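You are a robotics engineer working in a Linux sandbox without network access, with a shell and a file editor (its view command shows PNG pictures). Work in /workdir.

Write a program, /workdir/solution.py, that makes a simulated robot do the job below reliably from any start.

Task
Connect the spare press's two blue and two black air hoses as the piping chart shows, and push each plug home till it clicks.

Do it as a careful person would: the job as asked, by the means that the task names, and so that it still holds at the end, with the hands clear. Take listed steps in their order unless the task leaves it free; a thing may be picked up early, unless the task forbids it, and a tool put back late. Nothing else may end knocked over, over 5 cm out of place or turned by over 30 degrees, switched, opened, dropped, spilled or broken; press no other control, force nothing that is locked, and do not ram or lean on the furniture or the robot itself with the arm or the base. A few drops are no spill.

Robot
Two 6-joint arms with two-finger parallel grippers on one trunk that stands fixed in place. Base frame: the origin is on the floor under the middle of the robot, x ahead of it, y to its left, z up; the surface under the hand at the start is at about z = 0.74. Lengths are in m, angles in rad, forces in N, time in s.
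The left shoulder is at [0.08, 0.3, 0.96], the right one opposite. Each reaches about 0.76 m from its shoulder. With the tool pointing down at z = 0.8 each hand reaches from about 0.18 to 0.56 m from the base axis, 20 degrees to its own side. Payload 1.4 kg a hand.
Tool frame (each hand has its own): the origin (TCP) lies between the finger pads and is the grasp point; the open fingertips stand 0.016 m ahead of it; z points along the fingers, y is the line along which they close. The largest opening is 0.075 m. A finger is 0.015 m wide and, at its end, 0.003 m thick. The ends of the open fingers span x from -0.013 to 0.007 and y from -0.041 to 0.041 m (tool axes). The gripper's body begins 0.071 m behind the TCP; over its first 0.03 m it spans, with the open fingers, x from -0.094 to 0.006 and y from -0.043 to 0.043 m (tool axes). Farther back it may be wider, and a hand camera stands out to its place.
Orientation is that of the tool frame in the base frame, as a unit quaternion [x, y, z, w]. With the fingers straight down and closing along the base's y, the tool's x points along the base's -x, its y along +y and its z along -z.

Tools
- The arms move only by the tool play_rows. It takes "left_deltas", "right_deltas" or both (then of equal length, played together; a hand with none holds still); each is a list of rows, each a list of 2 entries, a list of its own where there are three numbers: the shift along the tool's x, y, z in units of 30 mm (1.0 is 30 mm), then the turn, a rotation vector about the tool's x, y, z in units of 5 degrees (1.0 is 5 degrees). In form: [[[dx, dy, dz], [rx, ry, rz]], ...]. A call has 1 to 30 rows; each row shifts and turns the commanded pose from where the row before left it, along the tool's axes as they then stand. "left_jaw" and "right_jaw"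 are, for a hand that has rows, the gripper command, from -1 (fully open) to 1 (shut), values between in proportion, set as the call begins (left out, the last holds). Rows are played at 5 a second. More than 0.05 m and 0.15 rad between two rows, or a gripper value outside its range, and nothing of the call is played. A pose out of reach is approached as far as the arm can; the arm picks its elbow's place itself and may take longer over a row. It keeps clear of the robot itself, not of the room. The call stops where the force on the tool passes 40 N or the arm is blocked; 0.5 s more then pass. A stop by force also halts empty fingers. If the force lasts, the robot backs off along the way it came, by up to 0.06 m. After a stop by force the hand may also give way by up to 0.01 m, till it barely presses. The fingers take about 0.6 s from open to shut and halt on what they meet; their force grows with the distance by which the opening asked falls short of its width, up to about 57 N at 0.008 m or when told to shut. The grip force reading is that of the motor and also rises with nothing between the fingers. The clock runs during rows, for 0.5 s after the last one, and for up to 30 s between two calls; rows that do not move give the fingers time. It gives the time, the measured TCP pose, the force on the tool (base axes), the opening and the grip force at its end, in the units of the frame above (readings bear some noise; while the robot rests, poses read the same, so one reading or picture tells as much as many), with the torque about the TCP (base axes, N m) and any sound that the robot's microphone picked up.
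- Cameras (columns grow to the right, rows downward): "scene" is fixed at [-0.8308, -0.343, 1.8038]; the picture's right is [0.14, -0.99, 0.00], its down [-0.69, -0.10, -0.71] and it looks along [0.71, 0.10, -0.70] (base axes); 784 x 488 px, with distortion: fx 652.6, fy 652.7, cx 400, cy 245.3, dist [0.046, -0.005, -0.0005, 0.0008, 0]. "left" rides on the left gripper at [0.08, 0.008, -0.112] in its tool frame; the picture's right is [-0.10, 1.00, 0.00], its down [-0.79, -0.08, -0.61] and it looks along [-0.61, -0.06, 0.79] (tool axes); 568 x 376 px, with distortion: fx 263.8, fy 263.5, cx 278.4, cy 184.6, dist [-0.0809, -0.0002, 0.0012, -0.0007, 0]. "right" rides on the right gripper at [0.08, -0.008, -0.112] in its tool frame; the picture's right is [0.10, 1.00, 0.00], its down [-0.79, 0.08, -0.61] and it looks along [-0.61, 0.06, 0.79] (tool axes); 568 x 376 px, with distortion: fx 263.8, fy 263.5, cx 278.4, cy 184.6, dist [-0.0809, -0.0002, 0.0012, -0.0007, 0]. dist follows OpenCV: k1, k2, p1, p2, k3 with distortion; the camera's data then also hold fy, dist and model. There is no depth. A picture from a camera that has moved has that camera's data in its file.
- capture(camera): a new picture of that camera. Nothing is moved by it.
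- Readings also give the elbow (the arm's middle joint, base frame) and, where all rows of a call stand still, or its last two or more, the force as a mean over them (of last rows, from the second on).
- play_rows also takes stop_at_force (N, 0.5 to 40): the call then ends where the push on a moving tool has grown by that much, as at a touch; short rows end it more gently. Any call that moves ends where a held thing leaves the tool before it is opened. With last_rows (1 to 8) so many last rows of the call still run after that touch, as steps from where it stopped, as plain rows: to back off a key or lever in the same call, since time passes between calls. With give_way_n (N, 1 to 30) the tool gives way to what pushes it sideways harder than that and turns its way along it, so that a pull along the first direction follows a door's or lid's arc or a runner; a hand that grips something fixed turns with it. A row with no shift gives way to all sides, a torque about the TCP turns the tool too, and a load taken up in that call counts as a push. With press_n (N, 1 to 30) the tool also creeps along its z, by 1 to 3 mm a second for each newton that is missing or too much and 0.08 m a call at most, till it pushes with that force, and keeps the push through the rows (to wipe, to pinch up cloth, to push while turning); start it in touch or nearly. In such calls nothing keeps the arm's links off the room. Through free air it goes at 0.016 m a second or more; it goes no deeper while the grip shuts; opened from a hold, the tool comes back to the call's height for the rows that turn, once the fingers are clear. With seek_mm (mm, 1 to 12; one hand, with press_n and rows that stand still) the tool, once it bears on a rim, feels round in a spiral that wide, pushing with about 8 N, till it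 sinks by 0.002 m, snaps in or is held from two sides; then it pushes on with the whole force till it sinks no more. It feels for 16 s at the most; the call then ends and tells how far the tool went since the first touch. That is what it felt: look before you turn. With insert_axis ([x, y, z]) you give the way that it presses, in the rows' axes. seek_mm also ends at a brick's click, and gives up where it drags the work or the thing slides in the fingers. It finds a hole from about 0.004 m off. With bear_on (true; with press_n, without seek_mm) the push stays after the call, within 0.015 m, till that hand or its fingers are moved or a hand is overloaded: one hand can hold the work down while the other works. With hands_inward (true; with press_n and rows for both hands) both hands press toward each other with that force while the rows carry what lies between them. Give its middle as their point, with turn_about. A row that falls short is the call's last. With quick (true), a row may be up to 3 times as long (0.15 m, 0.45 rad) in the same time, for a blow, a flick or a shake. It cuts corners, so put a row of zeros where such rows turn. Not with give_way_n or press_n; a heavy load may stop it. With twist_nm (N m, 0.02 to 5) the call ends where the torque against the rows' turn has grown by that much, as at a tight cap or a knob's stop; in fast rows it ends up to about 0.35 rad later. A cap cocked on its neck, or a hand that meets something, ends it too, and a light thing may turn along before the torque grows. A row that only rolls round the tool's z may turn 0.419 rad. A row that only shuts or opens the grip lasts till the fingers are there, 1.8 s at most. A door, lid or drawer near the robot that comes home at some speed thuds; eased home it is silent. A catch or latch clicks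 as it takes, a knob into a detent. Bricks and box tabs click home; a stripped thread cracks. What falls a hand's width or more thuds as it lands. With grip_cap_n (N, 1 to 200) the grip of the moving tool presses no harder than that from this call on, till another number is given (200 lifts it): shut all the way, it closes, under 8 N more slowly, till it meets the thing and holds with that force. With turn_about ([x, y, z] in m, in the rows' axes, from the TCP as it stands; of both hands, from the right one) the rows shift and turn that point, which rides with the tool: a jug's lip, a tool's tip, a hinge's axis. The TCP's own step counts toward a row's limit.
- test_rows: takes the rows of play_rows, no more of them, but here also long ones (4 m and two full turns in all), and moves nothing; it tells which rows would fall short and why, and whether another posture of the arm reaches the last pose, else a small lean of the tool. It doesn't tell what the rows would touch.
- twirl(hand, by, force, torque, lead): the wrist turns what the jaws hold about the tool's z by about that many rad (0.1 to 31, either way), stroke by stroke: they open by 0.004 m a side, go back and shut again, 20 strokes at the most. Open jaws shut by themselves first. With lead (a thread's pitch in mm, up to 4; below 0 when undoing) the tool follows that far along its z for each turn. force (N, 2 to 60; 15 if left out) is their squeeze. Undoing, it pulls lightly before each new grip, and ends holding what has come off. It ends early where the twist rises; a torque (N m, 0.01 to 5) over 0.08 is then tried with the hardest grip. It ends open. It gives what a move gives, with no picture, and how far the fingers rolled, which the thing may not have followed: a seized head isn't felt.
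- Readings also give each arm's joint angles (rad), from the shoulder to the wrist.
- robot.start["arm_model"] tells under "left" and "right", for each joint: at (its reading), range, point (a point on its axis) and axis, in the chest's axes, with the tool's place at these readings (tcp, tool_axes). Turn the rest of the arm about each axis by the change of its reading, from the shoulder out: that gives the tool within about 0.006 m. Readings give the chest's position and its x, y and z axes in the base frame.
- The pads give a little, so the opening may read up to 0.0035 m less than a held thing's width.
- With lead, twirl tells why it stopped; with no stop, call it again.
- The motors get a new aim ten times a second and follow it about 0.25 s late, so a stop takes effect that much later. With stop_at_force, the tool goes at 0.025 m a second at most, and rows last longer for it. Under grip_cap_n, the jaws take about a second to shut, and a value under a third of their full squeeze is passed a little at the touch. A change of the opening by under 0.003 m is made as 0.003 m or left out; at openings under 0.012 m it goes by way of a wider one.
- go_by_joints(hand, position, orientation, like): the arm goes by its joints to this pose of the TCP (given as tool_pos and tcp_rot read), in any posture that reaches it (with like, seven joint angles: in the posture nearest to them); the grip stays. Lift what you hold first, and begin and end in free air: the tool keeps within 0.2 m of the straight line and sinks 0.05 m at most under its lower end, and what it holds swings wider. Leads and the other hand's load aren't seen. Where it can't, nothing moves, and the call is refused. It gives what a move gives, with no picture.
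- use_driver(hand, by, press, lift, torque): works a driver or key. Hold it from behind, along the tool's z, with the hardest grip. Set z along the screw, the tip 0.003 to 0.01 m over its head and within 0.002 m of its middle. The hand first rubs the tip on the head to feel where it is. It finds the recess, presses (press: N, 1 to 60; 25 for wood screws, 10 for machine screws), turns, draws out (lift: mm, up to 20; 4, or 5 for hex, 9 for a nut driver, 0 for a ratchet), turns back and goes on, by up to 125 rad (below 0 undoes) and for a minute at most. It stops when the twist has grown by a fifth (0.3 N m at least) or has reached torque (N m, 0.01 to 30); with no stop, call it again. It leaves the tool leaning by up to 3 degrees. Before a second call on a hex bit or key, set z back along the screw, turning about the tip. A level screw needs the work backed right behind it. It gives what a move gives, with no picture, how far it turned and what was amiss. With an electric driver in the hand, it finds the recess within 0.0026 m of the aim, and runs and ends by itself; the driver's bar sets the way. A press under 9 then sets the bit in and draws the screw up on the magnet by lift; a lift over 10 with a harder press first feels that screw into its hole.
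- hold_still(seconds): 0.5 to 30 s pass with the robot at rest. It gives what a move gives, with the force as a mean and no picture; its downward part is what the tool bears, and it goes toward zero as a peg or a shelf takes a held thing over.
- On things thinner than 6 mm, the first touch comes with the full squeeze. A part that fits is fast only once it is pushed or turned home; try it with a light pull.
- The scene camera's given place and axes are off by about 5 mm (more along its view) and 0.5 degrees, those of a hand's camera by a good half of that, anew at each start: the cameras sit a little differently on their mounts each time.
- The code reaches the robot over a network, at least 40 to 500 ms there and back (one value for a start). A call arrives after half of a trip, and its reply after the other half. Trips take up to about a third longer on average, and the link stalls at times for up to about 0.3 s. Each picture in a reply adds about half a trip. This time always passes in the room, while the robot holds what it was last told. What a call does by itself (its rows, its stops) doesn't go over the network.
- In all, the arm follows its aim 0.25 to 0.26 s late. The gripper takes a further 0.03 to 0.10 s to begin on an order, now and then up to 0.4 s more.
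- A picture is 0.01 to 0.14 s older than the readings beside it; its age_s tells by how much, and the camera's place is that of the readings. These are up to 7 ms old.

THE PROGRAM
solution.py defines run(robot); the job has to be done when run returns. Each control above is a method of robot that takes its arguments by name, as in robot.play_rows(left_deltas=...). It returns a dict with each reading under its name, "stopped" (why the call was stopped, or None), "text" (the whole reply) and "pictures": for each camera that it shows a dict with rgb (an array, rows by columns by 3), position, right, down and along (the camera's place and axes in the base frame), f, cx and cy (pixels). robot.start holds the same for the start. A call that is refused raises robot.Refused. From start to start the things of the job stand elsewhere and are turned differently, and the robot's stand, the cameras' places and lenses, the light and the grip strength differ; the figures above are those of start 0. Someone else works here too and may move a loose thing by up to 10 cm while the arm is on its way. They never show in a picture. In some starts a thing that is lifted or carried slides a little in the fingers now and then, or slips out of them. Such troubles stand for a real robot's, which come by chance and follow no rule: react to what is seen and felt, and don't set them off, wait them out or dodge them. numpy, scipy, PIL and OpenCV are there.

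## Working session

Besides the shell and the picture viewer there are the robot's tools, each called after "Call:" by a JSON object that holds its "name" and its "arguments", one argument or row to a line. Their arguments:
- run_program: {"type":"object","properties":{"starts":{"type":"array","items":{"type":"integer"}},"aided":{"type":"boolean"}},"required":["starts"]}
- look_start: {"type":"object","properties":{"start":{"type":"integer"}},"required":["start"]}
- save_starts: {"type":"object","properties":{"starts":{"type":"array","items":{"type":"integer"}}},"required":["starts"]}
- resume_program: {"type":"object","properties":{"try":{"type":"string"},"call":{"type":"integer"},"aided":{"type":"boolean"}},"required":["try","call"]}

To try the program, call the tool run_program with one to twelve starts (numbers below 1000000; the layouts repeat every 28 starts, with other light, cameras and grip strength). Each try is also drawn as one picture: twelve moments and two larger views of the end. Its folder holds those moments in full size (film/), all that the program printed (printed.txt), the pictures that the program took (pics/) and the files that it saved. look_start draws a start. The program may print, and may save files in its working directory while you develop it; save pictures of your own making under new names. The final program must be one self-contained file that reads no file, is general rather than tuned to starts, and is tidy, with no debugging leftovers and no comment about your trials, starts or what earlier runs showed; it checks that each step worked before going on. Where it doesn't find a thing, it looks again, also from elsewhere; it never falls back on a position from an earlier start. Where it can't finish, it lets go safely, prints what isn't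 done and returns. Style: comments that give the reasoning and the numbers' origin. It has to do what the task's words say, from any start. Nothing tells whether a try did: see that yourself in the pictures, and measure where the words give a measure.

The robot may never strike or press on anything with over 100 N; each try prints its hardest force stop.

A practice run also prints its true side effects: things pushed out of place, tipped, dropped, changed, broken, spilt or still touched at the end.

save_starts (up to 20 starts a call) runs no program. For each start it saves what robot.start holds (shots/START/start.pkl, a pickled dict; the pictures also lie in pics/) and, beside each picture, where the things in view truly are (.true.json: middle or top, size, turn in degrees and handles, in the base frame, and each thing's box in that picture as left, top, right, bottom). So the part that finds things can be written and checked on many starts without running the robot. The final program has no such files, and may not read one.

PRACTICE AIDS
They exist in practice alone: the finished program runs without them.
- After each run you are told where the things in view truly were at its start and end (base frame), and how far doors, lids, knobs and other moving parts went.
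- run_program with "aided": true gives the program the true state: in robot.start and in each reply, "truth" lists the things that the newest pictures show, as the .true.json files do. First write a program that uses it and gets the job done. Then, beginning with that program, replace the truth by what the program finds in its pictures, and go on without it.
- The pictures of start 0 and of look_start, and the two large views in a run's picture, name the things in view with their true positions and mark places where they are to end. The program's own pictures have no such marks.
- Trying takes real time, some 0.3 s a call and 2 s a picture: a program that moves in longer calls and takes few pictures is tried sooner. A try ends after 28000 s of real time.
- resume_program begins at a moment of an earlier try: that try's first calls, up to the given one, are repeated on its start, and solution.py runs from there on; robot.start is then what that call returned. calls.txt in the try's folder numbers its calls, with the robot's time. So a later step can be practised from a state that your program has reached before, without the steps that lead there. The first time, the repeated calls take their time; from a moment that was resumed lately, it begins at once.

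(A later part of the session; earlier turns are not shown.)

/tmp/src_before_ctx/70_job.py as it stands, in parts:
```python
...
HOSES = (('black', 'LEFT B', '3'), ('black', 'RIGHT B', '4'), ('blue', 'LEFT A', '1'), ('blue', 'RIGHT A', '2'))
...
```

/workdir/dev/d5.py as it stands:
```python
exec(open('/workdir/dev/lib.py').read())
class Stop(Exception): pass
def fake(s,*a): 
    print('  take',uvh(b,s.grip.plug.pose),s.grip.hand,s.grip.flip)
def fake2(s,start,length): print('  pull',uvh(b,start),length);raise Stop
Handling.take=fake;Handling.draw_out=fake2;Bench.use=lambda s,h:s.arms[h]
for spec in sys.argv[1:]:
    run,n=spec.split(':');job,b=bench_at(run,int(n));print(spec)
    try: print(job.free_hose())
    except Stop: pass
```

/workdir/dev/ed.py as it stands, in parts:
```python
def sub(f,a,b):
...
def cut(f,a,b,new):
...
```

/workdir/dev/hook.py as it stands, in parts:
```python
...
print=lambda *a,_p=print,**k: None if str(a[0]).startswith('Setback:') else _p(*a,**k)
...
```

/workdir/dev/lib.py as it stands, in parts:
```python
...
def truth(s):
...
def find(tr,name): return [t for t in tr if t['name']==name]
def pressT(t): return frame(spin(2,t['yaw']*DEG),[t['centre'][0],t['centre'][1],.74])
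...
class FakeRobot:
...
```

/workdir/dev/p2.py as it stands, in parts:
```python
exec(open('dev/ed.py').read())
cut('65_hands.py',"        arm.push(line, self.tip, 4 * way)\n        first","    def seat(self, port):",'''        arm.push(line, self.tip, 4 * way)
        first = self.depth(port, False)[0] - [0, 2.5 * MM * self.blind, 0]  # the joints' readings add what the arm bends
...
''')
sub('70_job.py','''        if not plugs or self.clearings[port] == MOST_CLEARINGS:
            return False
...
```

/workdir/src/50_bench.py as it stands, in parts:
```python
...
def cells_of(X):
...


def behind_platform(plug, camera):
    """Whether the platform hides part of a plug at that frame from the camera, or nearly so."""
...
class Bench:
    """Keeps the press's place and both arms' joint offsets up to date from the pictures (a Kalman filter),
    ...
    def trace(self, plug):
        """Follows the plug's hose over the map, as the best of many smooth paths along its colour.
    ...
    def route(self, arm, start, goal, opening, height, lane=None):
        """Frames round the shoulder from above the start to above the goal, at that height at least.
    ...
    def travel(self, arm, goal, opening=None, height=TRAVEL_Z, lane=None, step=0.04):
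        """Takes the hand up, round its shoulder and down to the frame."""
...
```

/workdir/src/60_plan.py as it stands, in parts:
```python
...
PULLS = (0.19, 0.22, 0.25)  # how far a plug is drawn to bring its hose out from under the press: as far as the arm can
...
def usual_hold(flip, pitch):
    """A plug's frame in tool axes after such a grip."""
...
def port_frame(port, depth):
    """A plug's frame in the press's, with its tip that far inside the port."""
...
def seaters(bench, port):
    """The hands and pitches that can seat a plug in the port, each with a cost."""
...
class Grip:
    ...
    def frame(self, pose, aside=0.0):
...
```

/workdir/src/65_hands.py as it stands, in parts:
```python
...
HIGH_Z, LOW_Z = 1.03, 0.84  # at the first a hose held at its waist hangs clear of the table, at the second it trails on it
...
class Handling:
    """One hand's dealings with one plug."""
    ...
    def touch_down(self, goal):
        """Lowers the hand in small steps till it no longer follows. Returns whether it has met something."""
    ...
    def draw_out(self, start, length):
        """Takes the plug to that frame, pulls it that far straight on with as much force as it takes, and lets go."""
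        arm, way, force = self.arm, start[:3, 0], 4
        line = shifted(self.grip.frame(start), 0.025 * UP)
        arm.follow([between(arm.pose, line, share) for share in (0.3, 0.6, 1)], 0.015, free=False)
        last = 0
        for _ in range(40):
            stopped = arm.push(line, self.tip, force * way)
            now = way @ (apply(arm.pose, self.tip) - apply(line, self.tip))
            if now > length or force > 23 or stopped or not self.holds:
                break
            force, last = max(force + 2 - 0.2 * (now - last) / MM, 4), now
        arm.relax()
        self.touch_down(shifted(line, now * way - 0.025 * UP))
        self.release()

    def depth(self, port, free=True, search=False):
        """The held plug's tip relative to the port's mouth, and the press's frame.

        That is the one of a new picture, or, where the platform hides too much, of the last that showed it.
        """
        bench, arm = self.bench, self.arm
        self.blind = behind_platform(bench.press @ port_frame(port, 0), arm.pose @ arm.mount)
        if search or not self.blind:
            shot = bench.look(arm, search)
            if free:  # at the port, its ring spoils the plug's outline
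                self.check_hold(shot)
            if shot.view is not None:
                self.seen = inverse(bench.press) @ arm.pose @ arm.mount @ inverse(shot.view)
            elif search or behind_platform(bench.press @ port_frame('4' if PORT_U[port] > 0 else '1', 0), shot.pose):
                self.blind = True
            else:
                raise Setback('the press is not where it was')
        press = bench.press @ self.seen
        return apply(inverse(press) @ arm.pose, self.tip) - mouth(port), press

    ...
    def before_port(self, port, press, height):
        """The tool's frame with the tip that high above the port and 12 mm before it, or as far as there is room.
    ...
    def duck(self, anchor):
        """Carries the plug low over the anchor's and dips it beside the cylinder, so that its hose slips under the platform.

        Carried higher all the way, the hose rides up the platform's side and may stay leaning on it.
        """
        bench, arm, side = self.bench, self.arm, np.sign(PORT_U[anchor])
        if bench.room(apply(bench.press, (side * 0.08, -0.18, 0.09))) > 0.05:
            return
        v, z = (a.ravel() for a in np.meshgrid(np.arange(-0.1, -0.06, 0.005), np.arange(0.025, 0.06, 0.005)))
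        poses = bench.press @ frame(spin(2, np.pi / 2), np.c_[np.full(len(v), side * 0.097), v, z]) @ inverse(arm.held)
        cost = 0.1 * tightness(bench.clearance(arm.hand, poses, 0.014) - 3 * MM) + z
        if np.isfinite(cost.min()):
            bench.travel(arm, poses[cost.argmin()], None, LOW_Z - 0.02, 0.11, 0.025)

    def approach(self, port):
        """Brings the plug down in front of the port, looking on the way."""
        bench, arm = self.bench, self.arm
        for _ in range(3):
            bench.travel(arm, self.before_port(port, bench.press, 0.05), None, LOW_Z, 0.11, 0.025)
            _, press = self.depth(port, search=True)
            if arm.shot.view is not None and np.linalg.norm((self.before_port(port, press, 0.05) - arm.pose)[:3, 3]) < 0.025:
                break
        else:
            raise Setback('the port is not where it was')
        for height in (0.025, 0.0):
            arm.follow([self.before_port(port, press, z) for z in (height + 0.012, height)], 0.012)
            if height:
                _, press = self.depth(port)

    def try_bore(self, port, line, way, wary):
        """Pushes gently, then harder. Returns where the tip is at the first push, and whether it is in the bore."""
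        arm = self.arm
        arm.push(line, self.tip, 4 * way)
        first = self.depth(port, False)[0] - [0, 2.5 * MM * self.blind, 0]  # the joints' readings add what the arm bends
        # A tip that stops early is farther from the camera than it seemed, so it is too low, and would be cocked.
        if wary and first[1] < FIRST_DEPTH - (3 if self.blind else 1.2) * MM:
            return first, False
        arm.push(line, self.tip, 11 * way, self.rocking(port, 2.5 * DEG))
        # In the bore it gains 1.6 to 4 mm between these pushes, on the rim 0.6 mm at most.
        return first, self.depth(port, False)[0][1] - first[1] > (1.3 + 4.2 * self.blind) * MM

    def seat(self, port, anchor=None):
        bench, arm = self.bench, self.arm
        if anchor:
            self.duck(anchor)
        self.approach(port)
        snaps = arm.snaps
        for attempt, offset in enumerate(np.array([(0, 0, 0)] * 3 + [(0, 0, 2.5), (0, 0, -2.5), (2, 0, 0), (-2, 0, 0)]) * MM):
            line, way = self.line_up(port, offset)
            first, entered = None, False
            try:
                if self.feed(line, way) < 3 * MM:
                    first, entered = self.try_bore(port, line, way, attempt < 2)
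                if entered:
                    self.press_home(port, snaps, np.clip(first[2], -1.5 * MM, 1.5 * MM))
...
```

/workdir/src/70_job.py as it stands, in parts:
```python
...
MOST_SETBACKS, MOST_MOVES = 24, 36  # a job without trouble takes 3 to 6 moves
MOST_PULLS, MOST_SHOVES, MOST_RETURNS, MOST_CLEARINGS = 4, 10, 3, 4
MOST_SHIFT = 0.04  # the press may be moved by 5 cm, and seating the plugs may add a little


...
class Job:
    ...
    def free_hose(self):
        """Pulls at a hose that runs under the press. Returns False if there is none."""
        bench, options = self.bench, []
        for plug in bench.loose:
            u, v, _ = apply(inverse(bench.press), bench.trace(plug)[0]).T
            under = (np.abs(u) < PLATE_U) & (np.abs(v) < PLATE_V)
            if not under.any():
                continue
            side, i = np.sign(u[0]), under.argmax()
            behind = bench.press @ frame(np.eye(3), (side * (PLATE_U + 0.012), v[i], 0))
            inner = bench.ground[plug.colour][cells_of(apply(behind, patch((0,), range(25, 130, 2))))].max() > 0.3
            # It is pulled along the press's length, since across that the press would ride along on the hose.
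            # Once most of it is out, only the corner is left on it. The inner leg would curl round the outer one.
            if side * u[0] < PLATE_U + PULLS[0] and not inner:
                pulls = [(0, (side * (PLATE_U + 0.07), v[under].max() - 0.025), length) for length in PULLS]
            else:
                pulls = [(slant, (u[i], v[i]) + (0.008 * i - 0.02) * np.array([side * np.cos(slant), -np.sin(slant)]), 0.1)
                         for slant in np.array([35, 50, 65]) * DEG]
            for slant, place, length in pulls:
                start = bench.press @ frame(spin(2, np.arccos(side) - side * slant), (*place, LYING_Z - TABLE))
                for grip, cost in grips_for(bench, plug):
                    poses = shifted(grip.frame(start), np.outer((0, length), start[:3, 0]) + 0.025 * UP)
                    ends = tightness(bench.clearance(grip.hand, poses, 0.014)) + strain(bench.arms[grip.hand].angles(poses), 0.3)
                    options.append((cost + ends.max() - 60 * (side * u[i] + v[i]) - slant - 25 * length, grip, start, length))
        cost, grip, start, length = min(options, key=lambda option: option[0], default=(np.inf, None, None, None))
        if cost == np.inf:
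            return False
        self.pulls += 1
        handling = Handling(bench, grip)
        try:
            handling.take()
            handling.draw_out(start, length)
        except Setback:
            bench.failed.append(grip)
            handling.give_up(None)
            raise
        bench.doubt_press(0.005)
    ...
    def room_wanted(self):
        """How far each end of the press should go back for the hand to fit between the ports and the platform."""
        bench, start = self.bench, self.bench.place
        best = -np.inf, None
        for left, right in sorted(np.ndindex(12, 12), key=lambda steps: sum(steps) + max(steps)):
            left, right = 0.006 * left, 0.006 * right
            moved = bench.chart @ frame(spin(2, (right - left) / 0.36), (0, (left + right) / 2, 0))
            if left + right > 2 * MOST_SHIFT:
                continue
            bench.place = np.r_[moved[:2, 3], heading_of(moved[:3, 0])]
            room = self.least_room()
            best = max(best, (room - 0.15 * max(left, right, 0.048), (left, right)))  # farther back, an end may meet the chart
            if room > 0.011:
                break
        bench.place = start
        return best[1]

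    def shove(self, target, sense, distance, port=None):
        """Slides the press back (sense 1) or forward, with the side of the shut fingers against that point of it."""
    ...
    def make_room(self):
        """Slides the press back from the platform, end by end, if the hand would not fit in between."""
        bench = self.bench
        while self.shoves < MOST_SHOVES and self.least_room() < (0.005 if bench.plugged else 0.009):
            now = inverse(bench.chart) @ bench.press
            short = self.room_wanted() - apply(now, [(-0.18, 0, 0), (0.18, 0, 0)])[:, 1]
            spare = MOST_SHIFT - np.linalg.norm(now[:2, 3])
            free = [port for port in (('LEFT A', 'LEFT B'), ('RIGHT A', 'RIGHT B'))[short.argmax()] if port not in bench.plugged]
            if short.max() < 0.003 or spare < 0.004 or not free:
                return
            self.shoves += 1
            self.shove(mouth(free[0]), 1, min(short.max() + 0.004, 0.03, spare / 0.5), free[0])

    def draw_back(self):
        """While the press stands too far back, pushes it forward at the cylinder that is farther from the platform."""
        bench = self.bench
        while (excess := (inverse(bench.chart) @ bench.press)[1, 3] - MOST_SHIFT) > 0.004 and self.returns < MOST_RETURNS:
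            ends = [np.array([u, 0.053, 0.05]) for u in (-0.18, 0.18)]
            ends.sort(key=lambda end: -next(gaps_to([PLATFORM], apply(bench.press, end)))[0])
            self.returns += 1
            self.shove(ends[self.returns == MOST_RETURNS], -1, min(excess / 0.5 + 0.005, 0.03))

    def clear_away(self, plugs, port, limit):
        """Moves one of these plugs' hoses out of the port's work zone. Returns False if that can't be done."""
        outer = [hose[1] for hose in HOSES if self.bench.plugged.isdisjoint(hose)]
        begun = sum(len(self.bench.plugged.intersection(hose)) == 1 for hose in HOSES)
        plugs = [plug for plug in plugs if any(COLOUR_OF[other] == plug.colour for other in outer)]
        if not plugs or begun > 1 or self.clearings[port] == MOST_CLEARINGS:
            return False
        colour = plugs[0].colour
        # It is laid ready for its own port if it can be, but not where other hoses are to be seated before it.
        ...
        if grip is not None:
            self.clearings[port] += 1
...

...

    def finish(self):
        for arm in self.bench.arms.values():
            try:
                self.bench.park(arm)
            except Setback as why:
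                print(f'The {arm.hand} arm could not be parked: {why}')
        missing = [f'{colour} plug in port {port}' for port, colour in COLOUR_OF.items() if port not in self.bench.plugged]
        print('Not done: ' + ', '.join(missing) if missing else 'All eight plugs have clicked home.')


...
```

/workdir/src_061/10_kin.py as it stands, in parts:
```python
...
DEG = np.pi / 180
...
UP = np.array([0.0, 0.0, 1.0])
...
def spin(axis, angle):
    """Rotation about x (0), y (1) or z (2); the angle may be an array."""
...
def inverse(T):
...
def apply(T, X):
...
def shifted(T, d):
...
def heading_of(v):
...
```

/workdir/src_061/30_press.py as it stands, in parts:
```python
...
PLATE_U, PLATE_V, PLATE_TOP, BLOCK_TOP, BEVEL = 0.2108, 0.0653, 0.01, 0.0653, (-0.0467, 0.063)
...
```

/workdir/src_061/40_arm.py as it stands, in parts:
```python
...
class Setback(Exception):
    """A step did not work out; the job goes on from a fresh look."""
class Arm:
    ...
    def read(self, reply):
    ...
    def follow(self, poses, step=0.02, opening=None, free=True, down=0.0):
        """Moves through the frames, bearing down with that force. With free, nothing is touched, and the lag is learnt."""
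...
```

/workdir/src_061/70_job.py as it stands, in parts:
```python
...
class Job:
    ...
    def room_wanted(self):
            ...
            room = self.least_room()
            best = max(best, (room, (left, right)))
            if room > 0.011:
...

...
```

View /tmp/a.png

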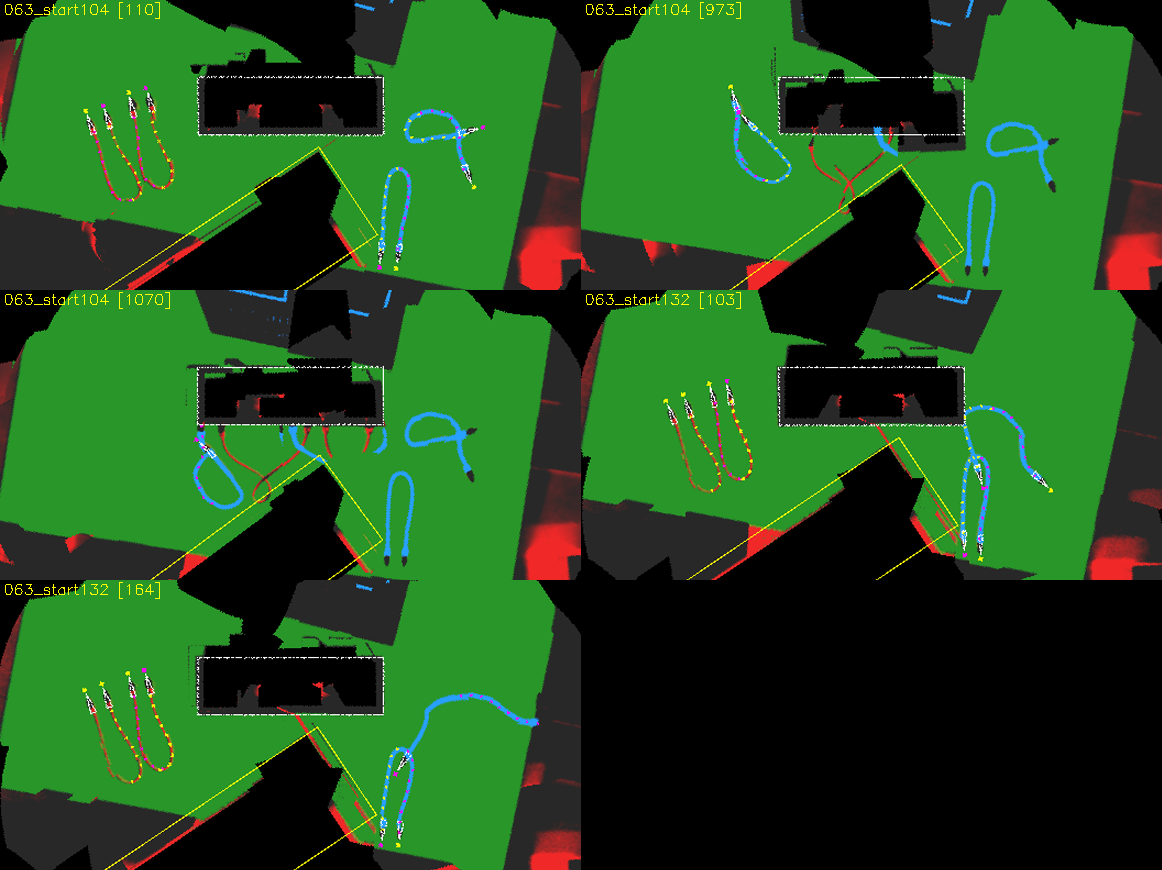

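```bash
cd /workdir; cp -r src src_063; cat > /tmp/e.py <<'E'
exec(open('/workdir/dev/ed.py').read())
sub('65_hands.py','''        self.touch_down(shifted(line, now * way - 0.025 * UP))
''','''        if now > PULLS[0]:  # when the hose comes free, the hand runs on toward the table's edge
            now = PULLS[0] - 0.02
            arm.follow([shifted(line, now * way)], 0.015, free=False)
        self.touch_down(shifted(line, now * way - 0.025 * UP))
''')
cut('70_job.py',"            u, v, _ = apply(inverse(bench.press), bench.trace(plug)[0]).T","            behind =",
'''            path = apply(inverse(bench.press), bench.trace(plug)[0])
            plate = path.clip([-PLATE_U, -PLATE_V, 0], [PLATE_U, PLATE_V, 1])  # its nearest points
            gaps = np.linalg.norm(path - plate, axis=1)
            (u, v, _), i = path.T, gaps.argmin()
            # The path may also cut off a narrow loop that reaches under the plate.
            shown = ndimage.maximum_filter(bench.ground[plug.colour], 5)[cells_of(apply(bench.press, np.linspace(path[i], plate[i], 8)))]
            if gaps[i] > 0.035 or (gaps[i] > 0 and shown.min() < 0.3):
                continue
            side = np.sign(u[0])
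''')
sub('70_job.py',"if side * u[0] < PLATE_U + PULLS[0] and not inner:","if side * u[0] < PLATE_U + PULLS[0] and 0.008 * i < 0.26 and not inner:")
sub('70_job.py',"v[under].max() - 0.025","v[gaps == gaps[i]].max() - 0.025")
# more room for a while
sub('70_job.py',"MOST_SHIFT = 0.04  # the press may be moved by 5 cm, and seating the plugs may add a little\n",
 "MOST_SLIDE, MOST_SHIFT = 0.066, 0.044  # how far the press is moved for a while, and left: it has to end within 5 cm\n")
sub('70_job.py',"MOST_CLEARINGS = 4, 10, 3, 4","MOST_CLEARINGS = 4, 12, 6, 4")
sub('70_job.py',"np.ndindex(12, 12)","np.ndindex(13, 13)")
sub('70_job.py',"left + right > 2 * MOST_SHIFT","left + right > 2 * MOST_SLIDE")
sub('70_job.py',"best = max(best, (room - 0.15 * max(left, right, 0.048), (left, right)))  # farther back, an end may meet the chart","best = max(best, (room, (left, right)))")
sub('70_job.py',"spare = MOST_SHIFT - np.linalg.norm","spare = MOST_SLIDE - np.linalg.norm")
cut('70_job.py',"    def draw_back(self):","    def clear_away",'''    def draw_back(self):
        """While the press stands too far from its place, pushes it forward at the cylinder that is farther back."""
        bench, ends = self.bench, np.array([(-0.18, 0.053, 0.05), (0.18, 0.053, 0.05)])
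        while self.returns < MOST_RETURNS:
            moved = inverse(bench.chart) @ bench.press
            excess = np.linalg.norm(moved[:2, 3]) - MOST_SHIFT
            if excess < 0 or moved[1, 3] < 0.01:
                return
            self.returns += 1
            self.shove(ends[apply(moved, ends)[:, 1].argmax()], -1, min(2 * excess + 0.012, 0.03))

''')
sub('70_job.py','''    def finish(self):
''','''    def finish(self):
        try:
            if self.calibrated:
                self.draw_back()
        except Setback as why:
            print(f'The press could not be put back: {why}')
''')
# in touch with the port, a picture without the press is no reason to stop
sub('65_hands.py',"elif search or behind_platform(bench.press @ port_frame('4'","elif search or not free or behind_platform(bench.press @ port_frame('4'")
cut('65_hands.py',"    def approach(","    def try_bore(",'''    def approach(self, port, ducked):
        """Brings the plug down in front of the port, looking on the way.

        It keeps low if its hose has ducked under the platform, which would else turn it in the fingers.
        """
        bench, arm = self.bench, self.arm
        for top in (0.025 if ducked else 0.05, 0.05, 0.05):
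            bench.travel(arm, self.before_port(port, bench.press, top), None, LOW_Z - 0.05 + top, 0.11, 0.025)
            _, press = self.depth(port, search=True)
            if arm.shot.view is not None and np.linalg.norm((self.before_port(port, press, top) - arm.pose)[:3, 3]) < 0.025:
                break
        else:
            raise Setback('the port is not where it was')
        arm.follow([self.before_port(port, press, z) for z in np.linspace((top + 0.025) / 2, 0.025, 2)], 0.012)
        _, press = self.depth(port)
        arm.follow([self.before_port(port, press, z) for z in (0.012, 0)], 0.012)

''')
sub('65_hands.py','''        if anchor:
            self.duck(anchor)
        self.approach(port)
''','''        self.approach(port, anchor is not None and self.duck(anchor))
''')
sub('65_hands.py','''        Carried higher all the way, the hose rides up the platform's side and may stay leaning on it.
''','''        Carried higher all the way, the hose rides up the platform's side and may stay leaning on it.
        Returns whether there was need and room for that.
''')
sub('65_hands.py','''> 0.05:
            return
        v, z =''','''> 0.05:
            return False
        v, z =''')
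sub('65_hands.py','''LOW_Z - 0.02, 0.11, 0.025)

    def approach''','''LOW_Z - 0.02, 0.11, 0.025)
        return np.isfinite(cost.min())

    def approach''')
E
python3 /tmp/e.py
python3 dev/d5.py 061_start76:35 061_start76:89 063_start130:136 063_start130:203 061_start102:116 061_start80:44 061_start80:114 059_start74:90 063_start132:164 063_start97:37 063_start97:85 063_start100:41 063_start111:39 063_start105:35
cat > dev/d9.py <<'E'
exec(open('/workdir/dev/lib.py').read())
Bench.use=lambda s,h:s.arms[h]
for s in map(int,sys.argv[1:]):
    job=Job(FakeRobot(s));b=job.bench;P=pressT(find(truth(s),'spare press')[0]);b.place=np.r_[P[:2,3],heading_of(P[:3,0])];b.chart=b.press
    l,r=job.room_wanted();m=b.chart@frame(spin(2,(r-l)/.36),(0,(l+r)/2,0));b.place=np.r_[m[:2,3],heading_of(m[:3,0])]
    print('layout',s,(round(l*1e3),round(r*1e3)),end=' ')
    for colour,anchor,port in HOSES:
        b.plugged.add(anchor);W=seaters(b,port);hand,pitch=min(W,key=W.get);a=b.arms[hand];a.held=usual_hold(0,pitch);a.opening=.012
        H=Handling.__new__(Handling);H.bench,H.arm=b,a;got=[]
        b.travel=lambda arm,goal,*k:got.append(goal)
        if H.duck(anchor):
            R=b.route(a,got[0],H.before_port(port,b.press,.025),.012,LOW_Z-.025,.11)
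            print('| %s p%d duck z%d route z%d'%(port,round(pitch/DEG),(got[0]@a.held)[2,3]*1e3,(R@a.held)[:,2,3].max()*1e3),end=' ')
        b.plugged.add(port)
    print()
E
python3 dev/d9.py 0 3 5 12 14 16 18 20 22 25 27 1 9 11 13 17 21 26
```

```text
061_start76:35
  take (281,-171,-165) right 0
  pull (280,26,-90) 0.22
061_start76:89
  take (243,-178,-164) right 0
  pull (248,-134,-154) 0.1
063_start130:136
  take (284,-108,-130) right 0
  pull (280,39,-90) 0.25
063_start130:203
  take (282,-115,-128) right 0
  pull (280,-96,-90) 0.25
061_start102:116
False
061_start80:44
  take (278,-236,-170) right 1
  pull (280,-76,-90) 0.22
061_start80:114
False
059_start74:90
False
063_start132:164
False
063_start97:37
  take (324,-28,-145) left 0
  pull (312,-161,-155) 0.1
063_start97:85
False
063_start100:41
False
063_start111:39
  take (304,-106,-171) right 1
  pull (340,-106,-140) 0.1
063_start105:35
False
layout 0 (0, 30) | 2 p12 duck z785 route z810 | 4 p6 duck z775 route z811 
layout 3 (6, 48) | 2 p12 duck z785 route z810 | 4 p0 duck z770 route z810 
layout 5 (0, 48) | 2 p12 duck z790 route z810 | 4 p12 duck z790 route z812 
layout 12 (0, 48) | 2 p12 duck z785 route z810 | 4 p12 duck z785 route z810 
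layout 14 (36, 36) | 2 p12 duck z795 route z810 | 4 p6 duck z785 route z811 
layout 16 (6, 72) | 2 p12 duck z795 route z810 | 4 p6 duck z785 route z811 
layout 18 (12, 54) | 2 p12 duck z795 route z810 | 4 p6 duck z785 route z811 
layout 20 (48, 42) | 3 p0 duck z770 route z810 | 2 p12 duck z785 route z810 | 4 p6 duck z775 route z810 | 1 p12 duck z770 route z810 
layout 22 (12, 36) | 2 p12 duck z795 route z812 | 4 p6 duck z785 route z812 
layout 25 (24, 54) | 2 p12 duck z795 route z812 | 4 p6 duck z785 route z811 
layout 27 (0, 72) | 2 p12 duck z790 route z810 | 4 p12 duck z790 route z810 
layout 1 (54, 0) | 3 p12 duck z795 route z810 | 1 p6 duck z790 route z811 
layout 9 (60, 66) | 3 p6 duck z775 route z810 | 2 p6 duck z770 route z810 | 4 p12 duck z770 route z810 | 1 p6 duck z775 route z810 
layout 11 (54, 54) | 3 p0 duck z770 route z810 | 2 p6 duck z775 route z810 | 4 p12 duck z770 route z810 | 1 p6 duck z770 route z810 
layout 13 (60, 72) | 3 p12 duck z785 route z810 | 1 p6 duck z775 route z810 
layout 17 (42, 18) | 3 p0 duck z770 route z810 | 2 p6 duck z775 route z810 | 4 p12 duck z770 route z810 | 1 p6 duck z770 route z810 
layout 21 (54, 54) | 3 p0 duck z770 route z810 | 2 p6 duck z770 route z810 | 4 p12 duck z780 route z810 | 1 p6 duck z765 route z810 
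layout 26 (18, 36) | 3 p12 duck z790 route z810 | 1 p6 duck z785 route z811 
```

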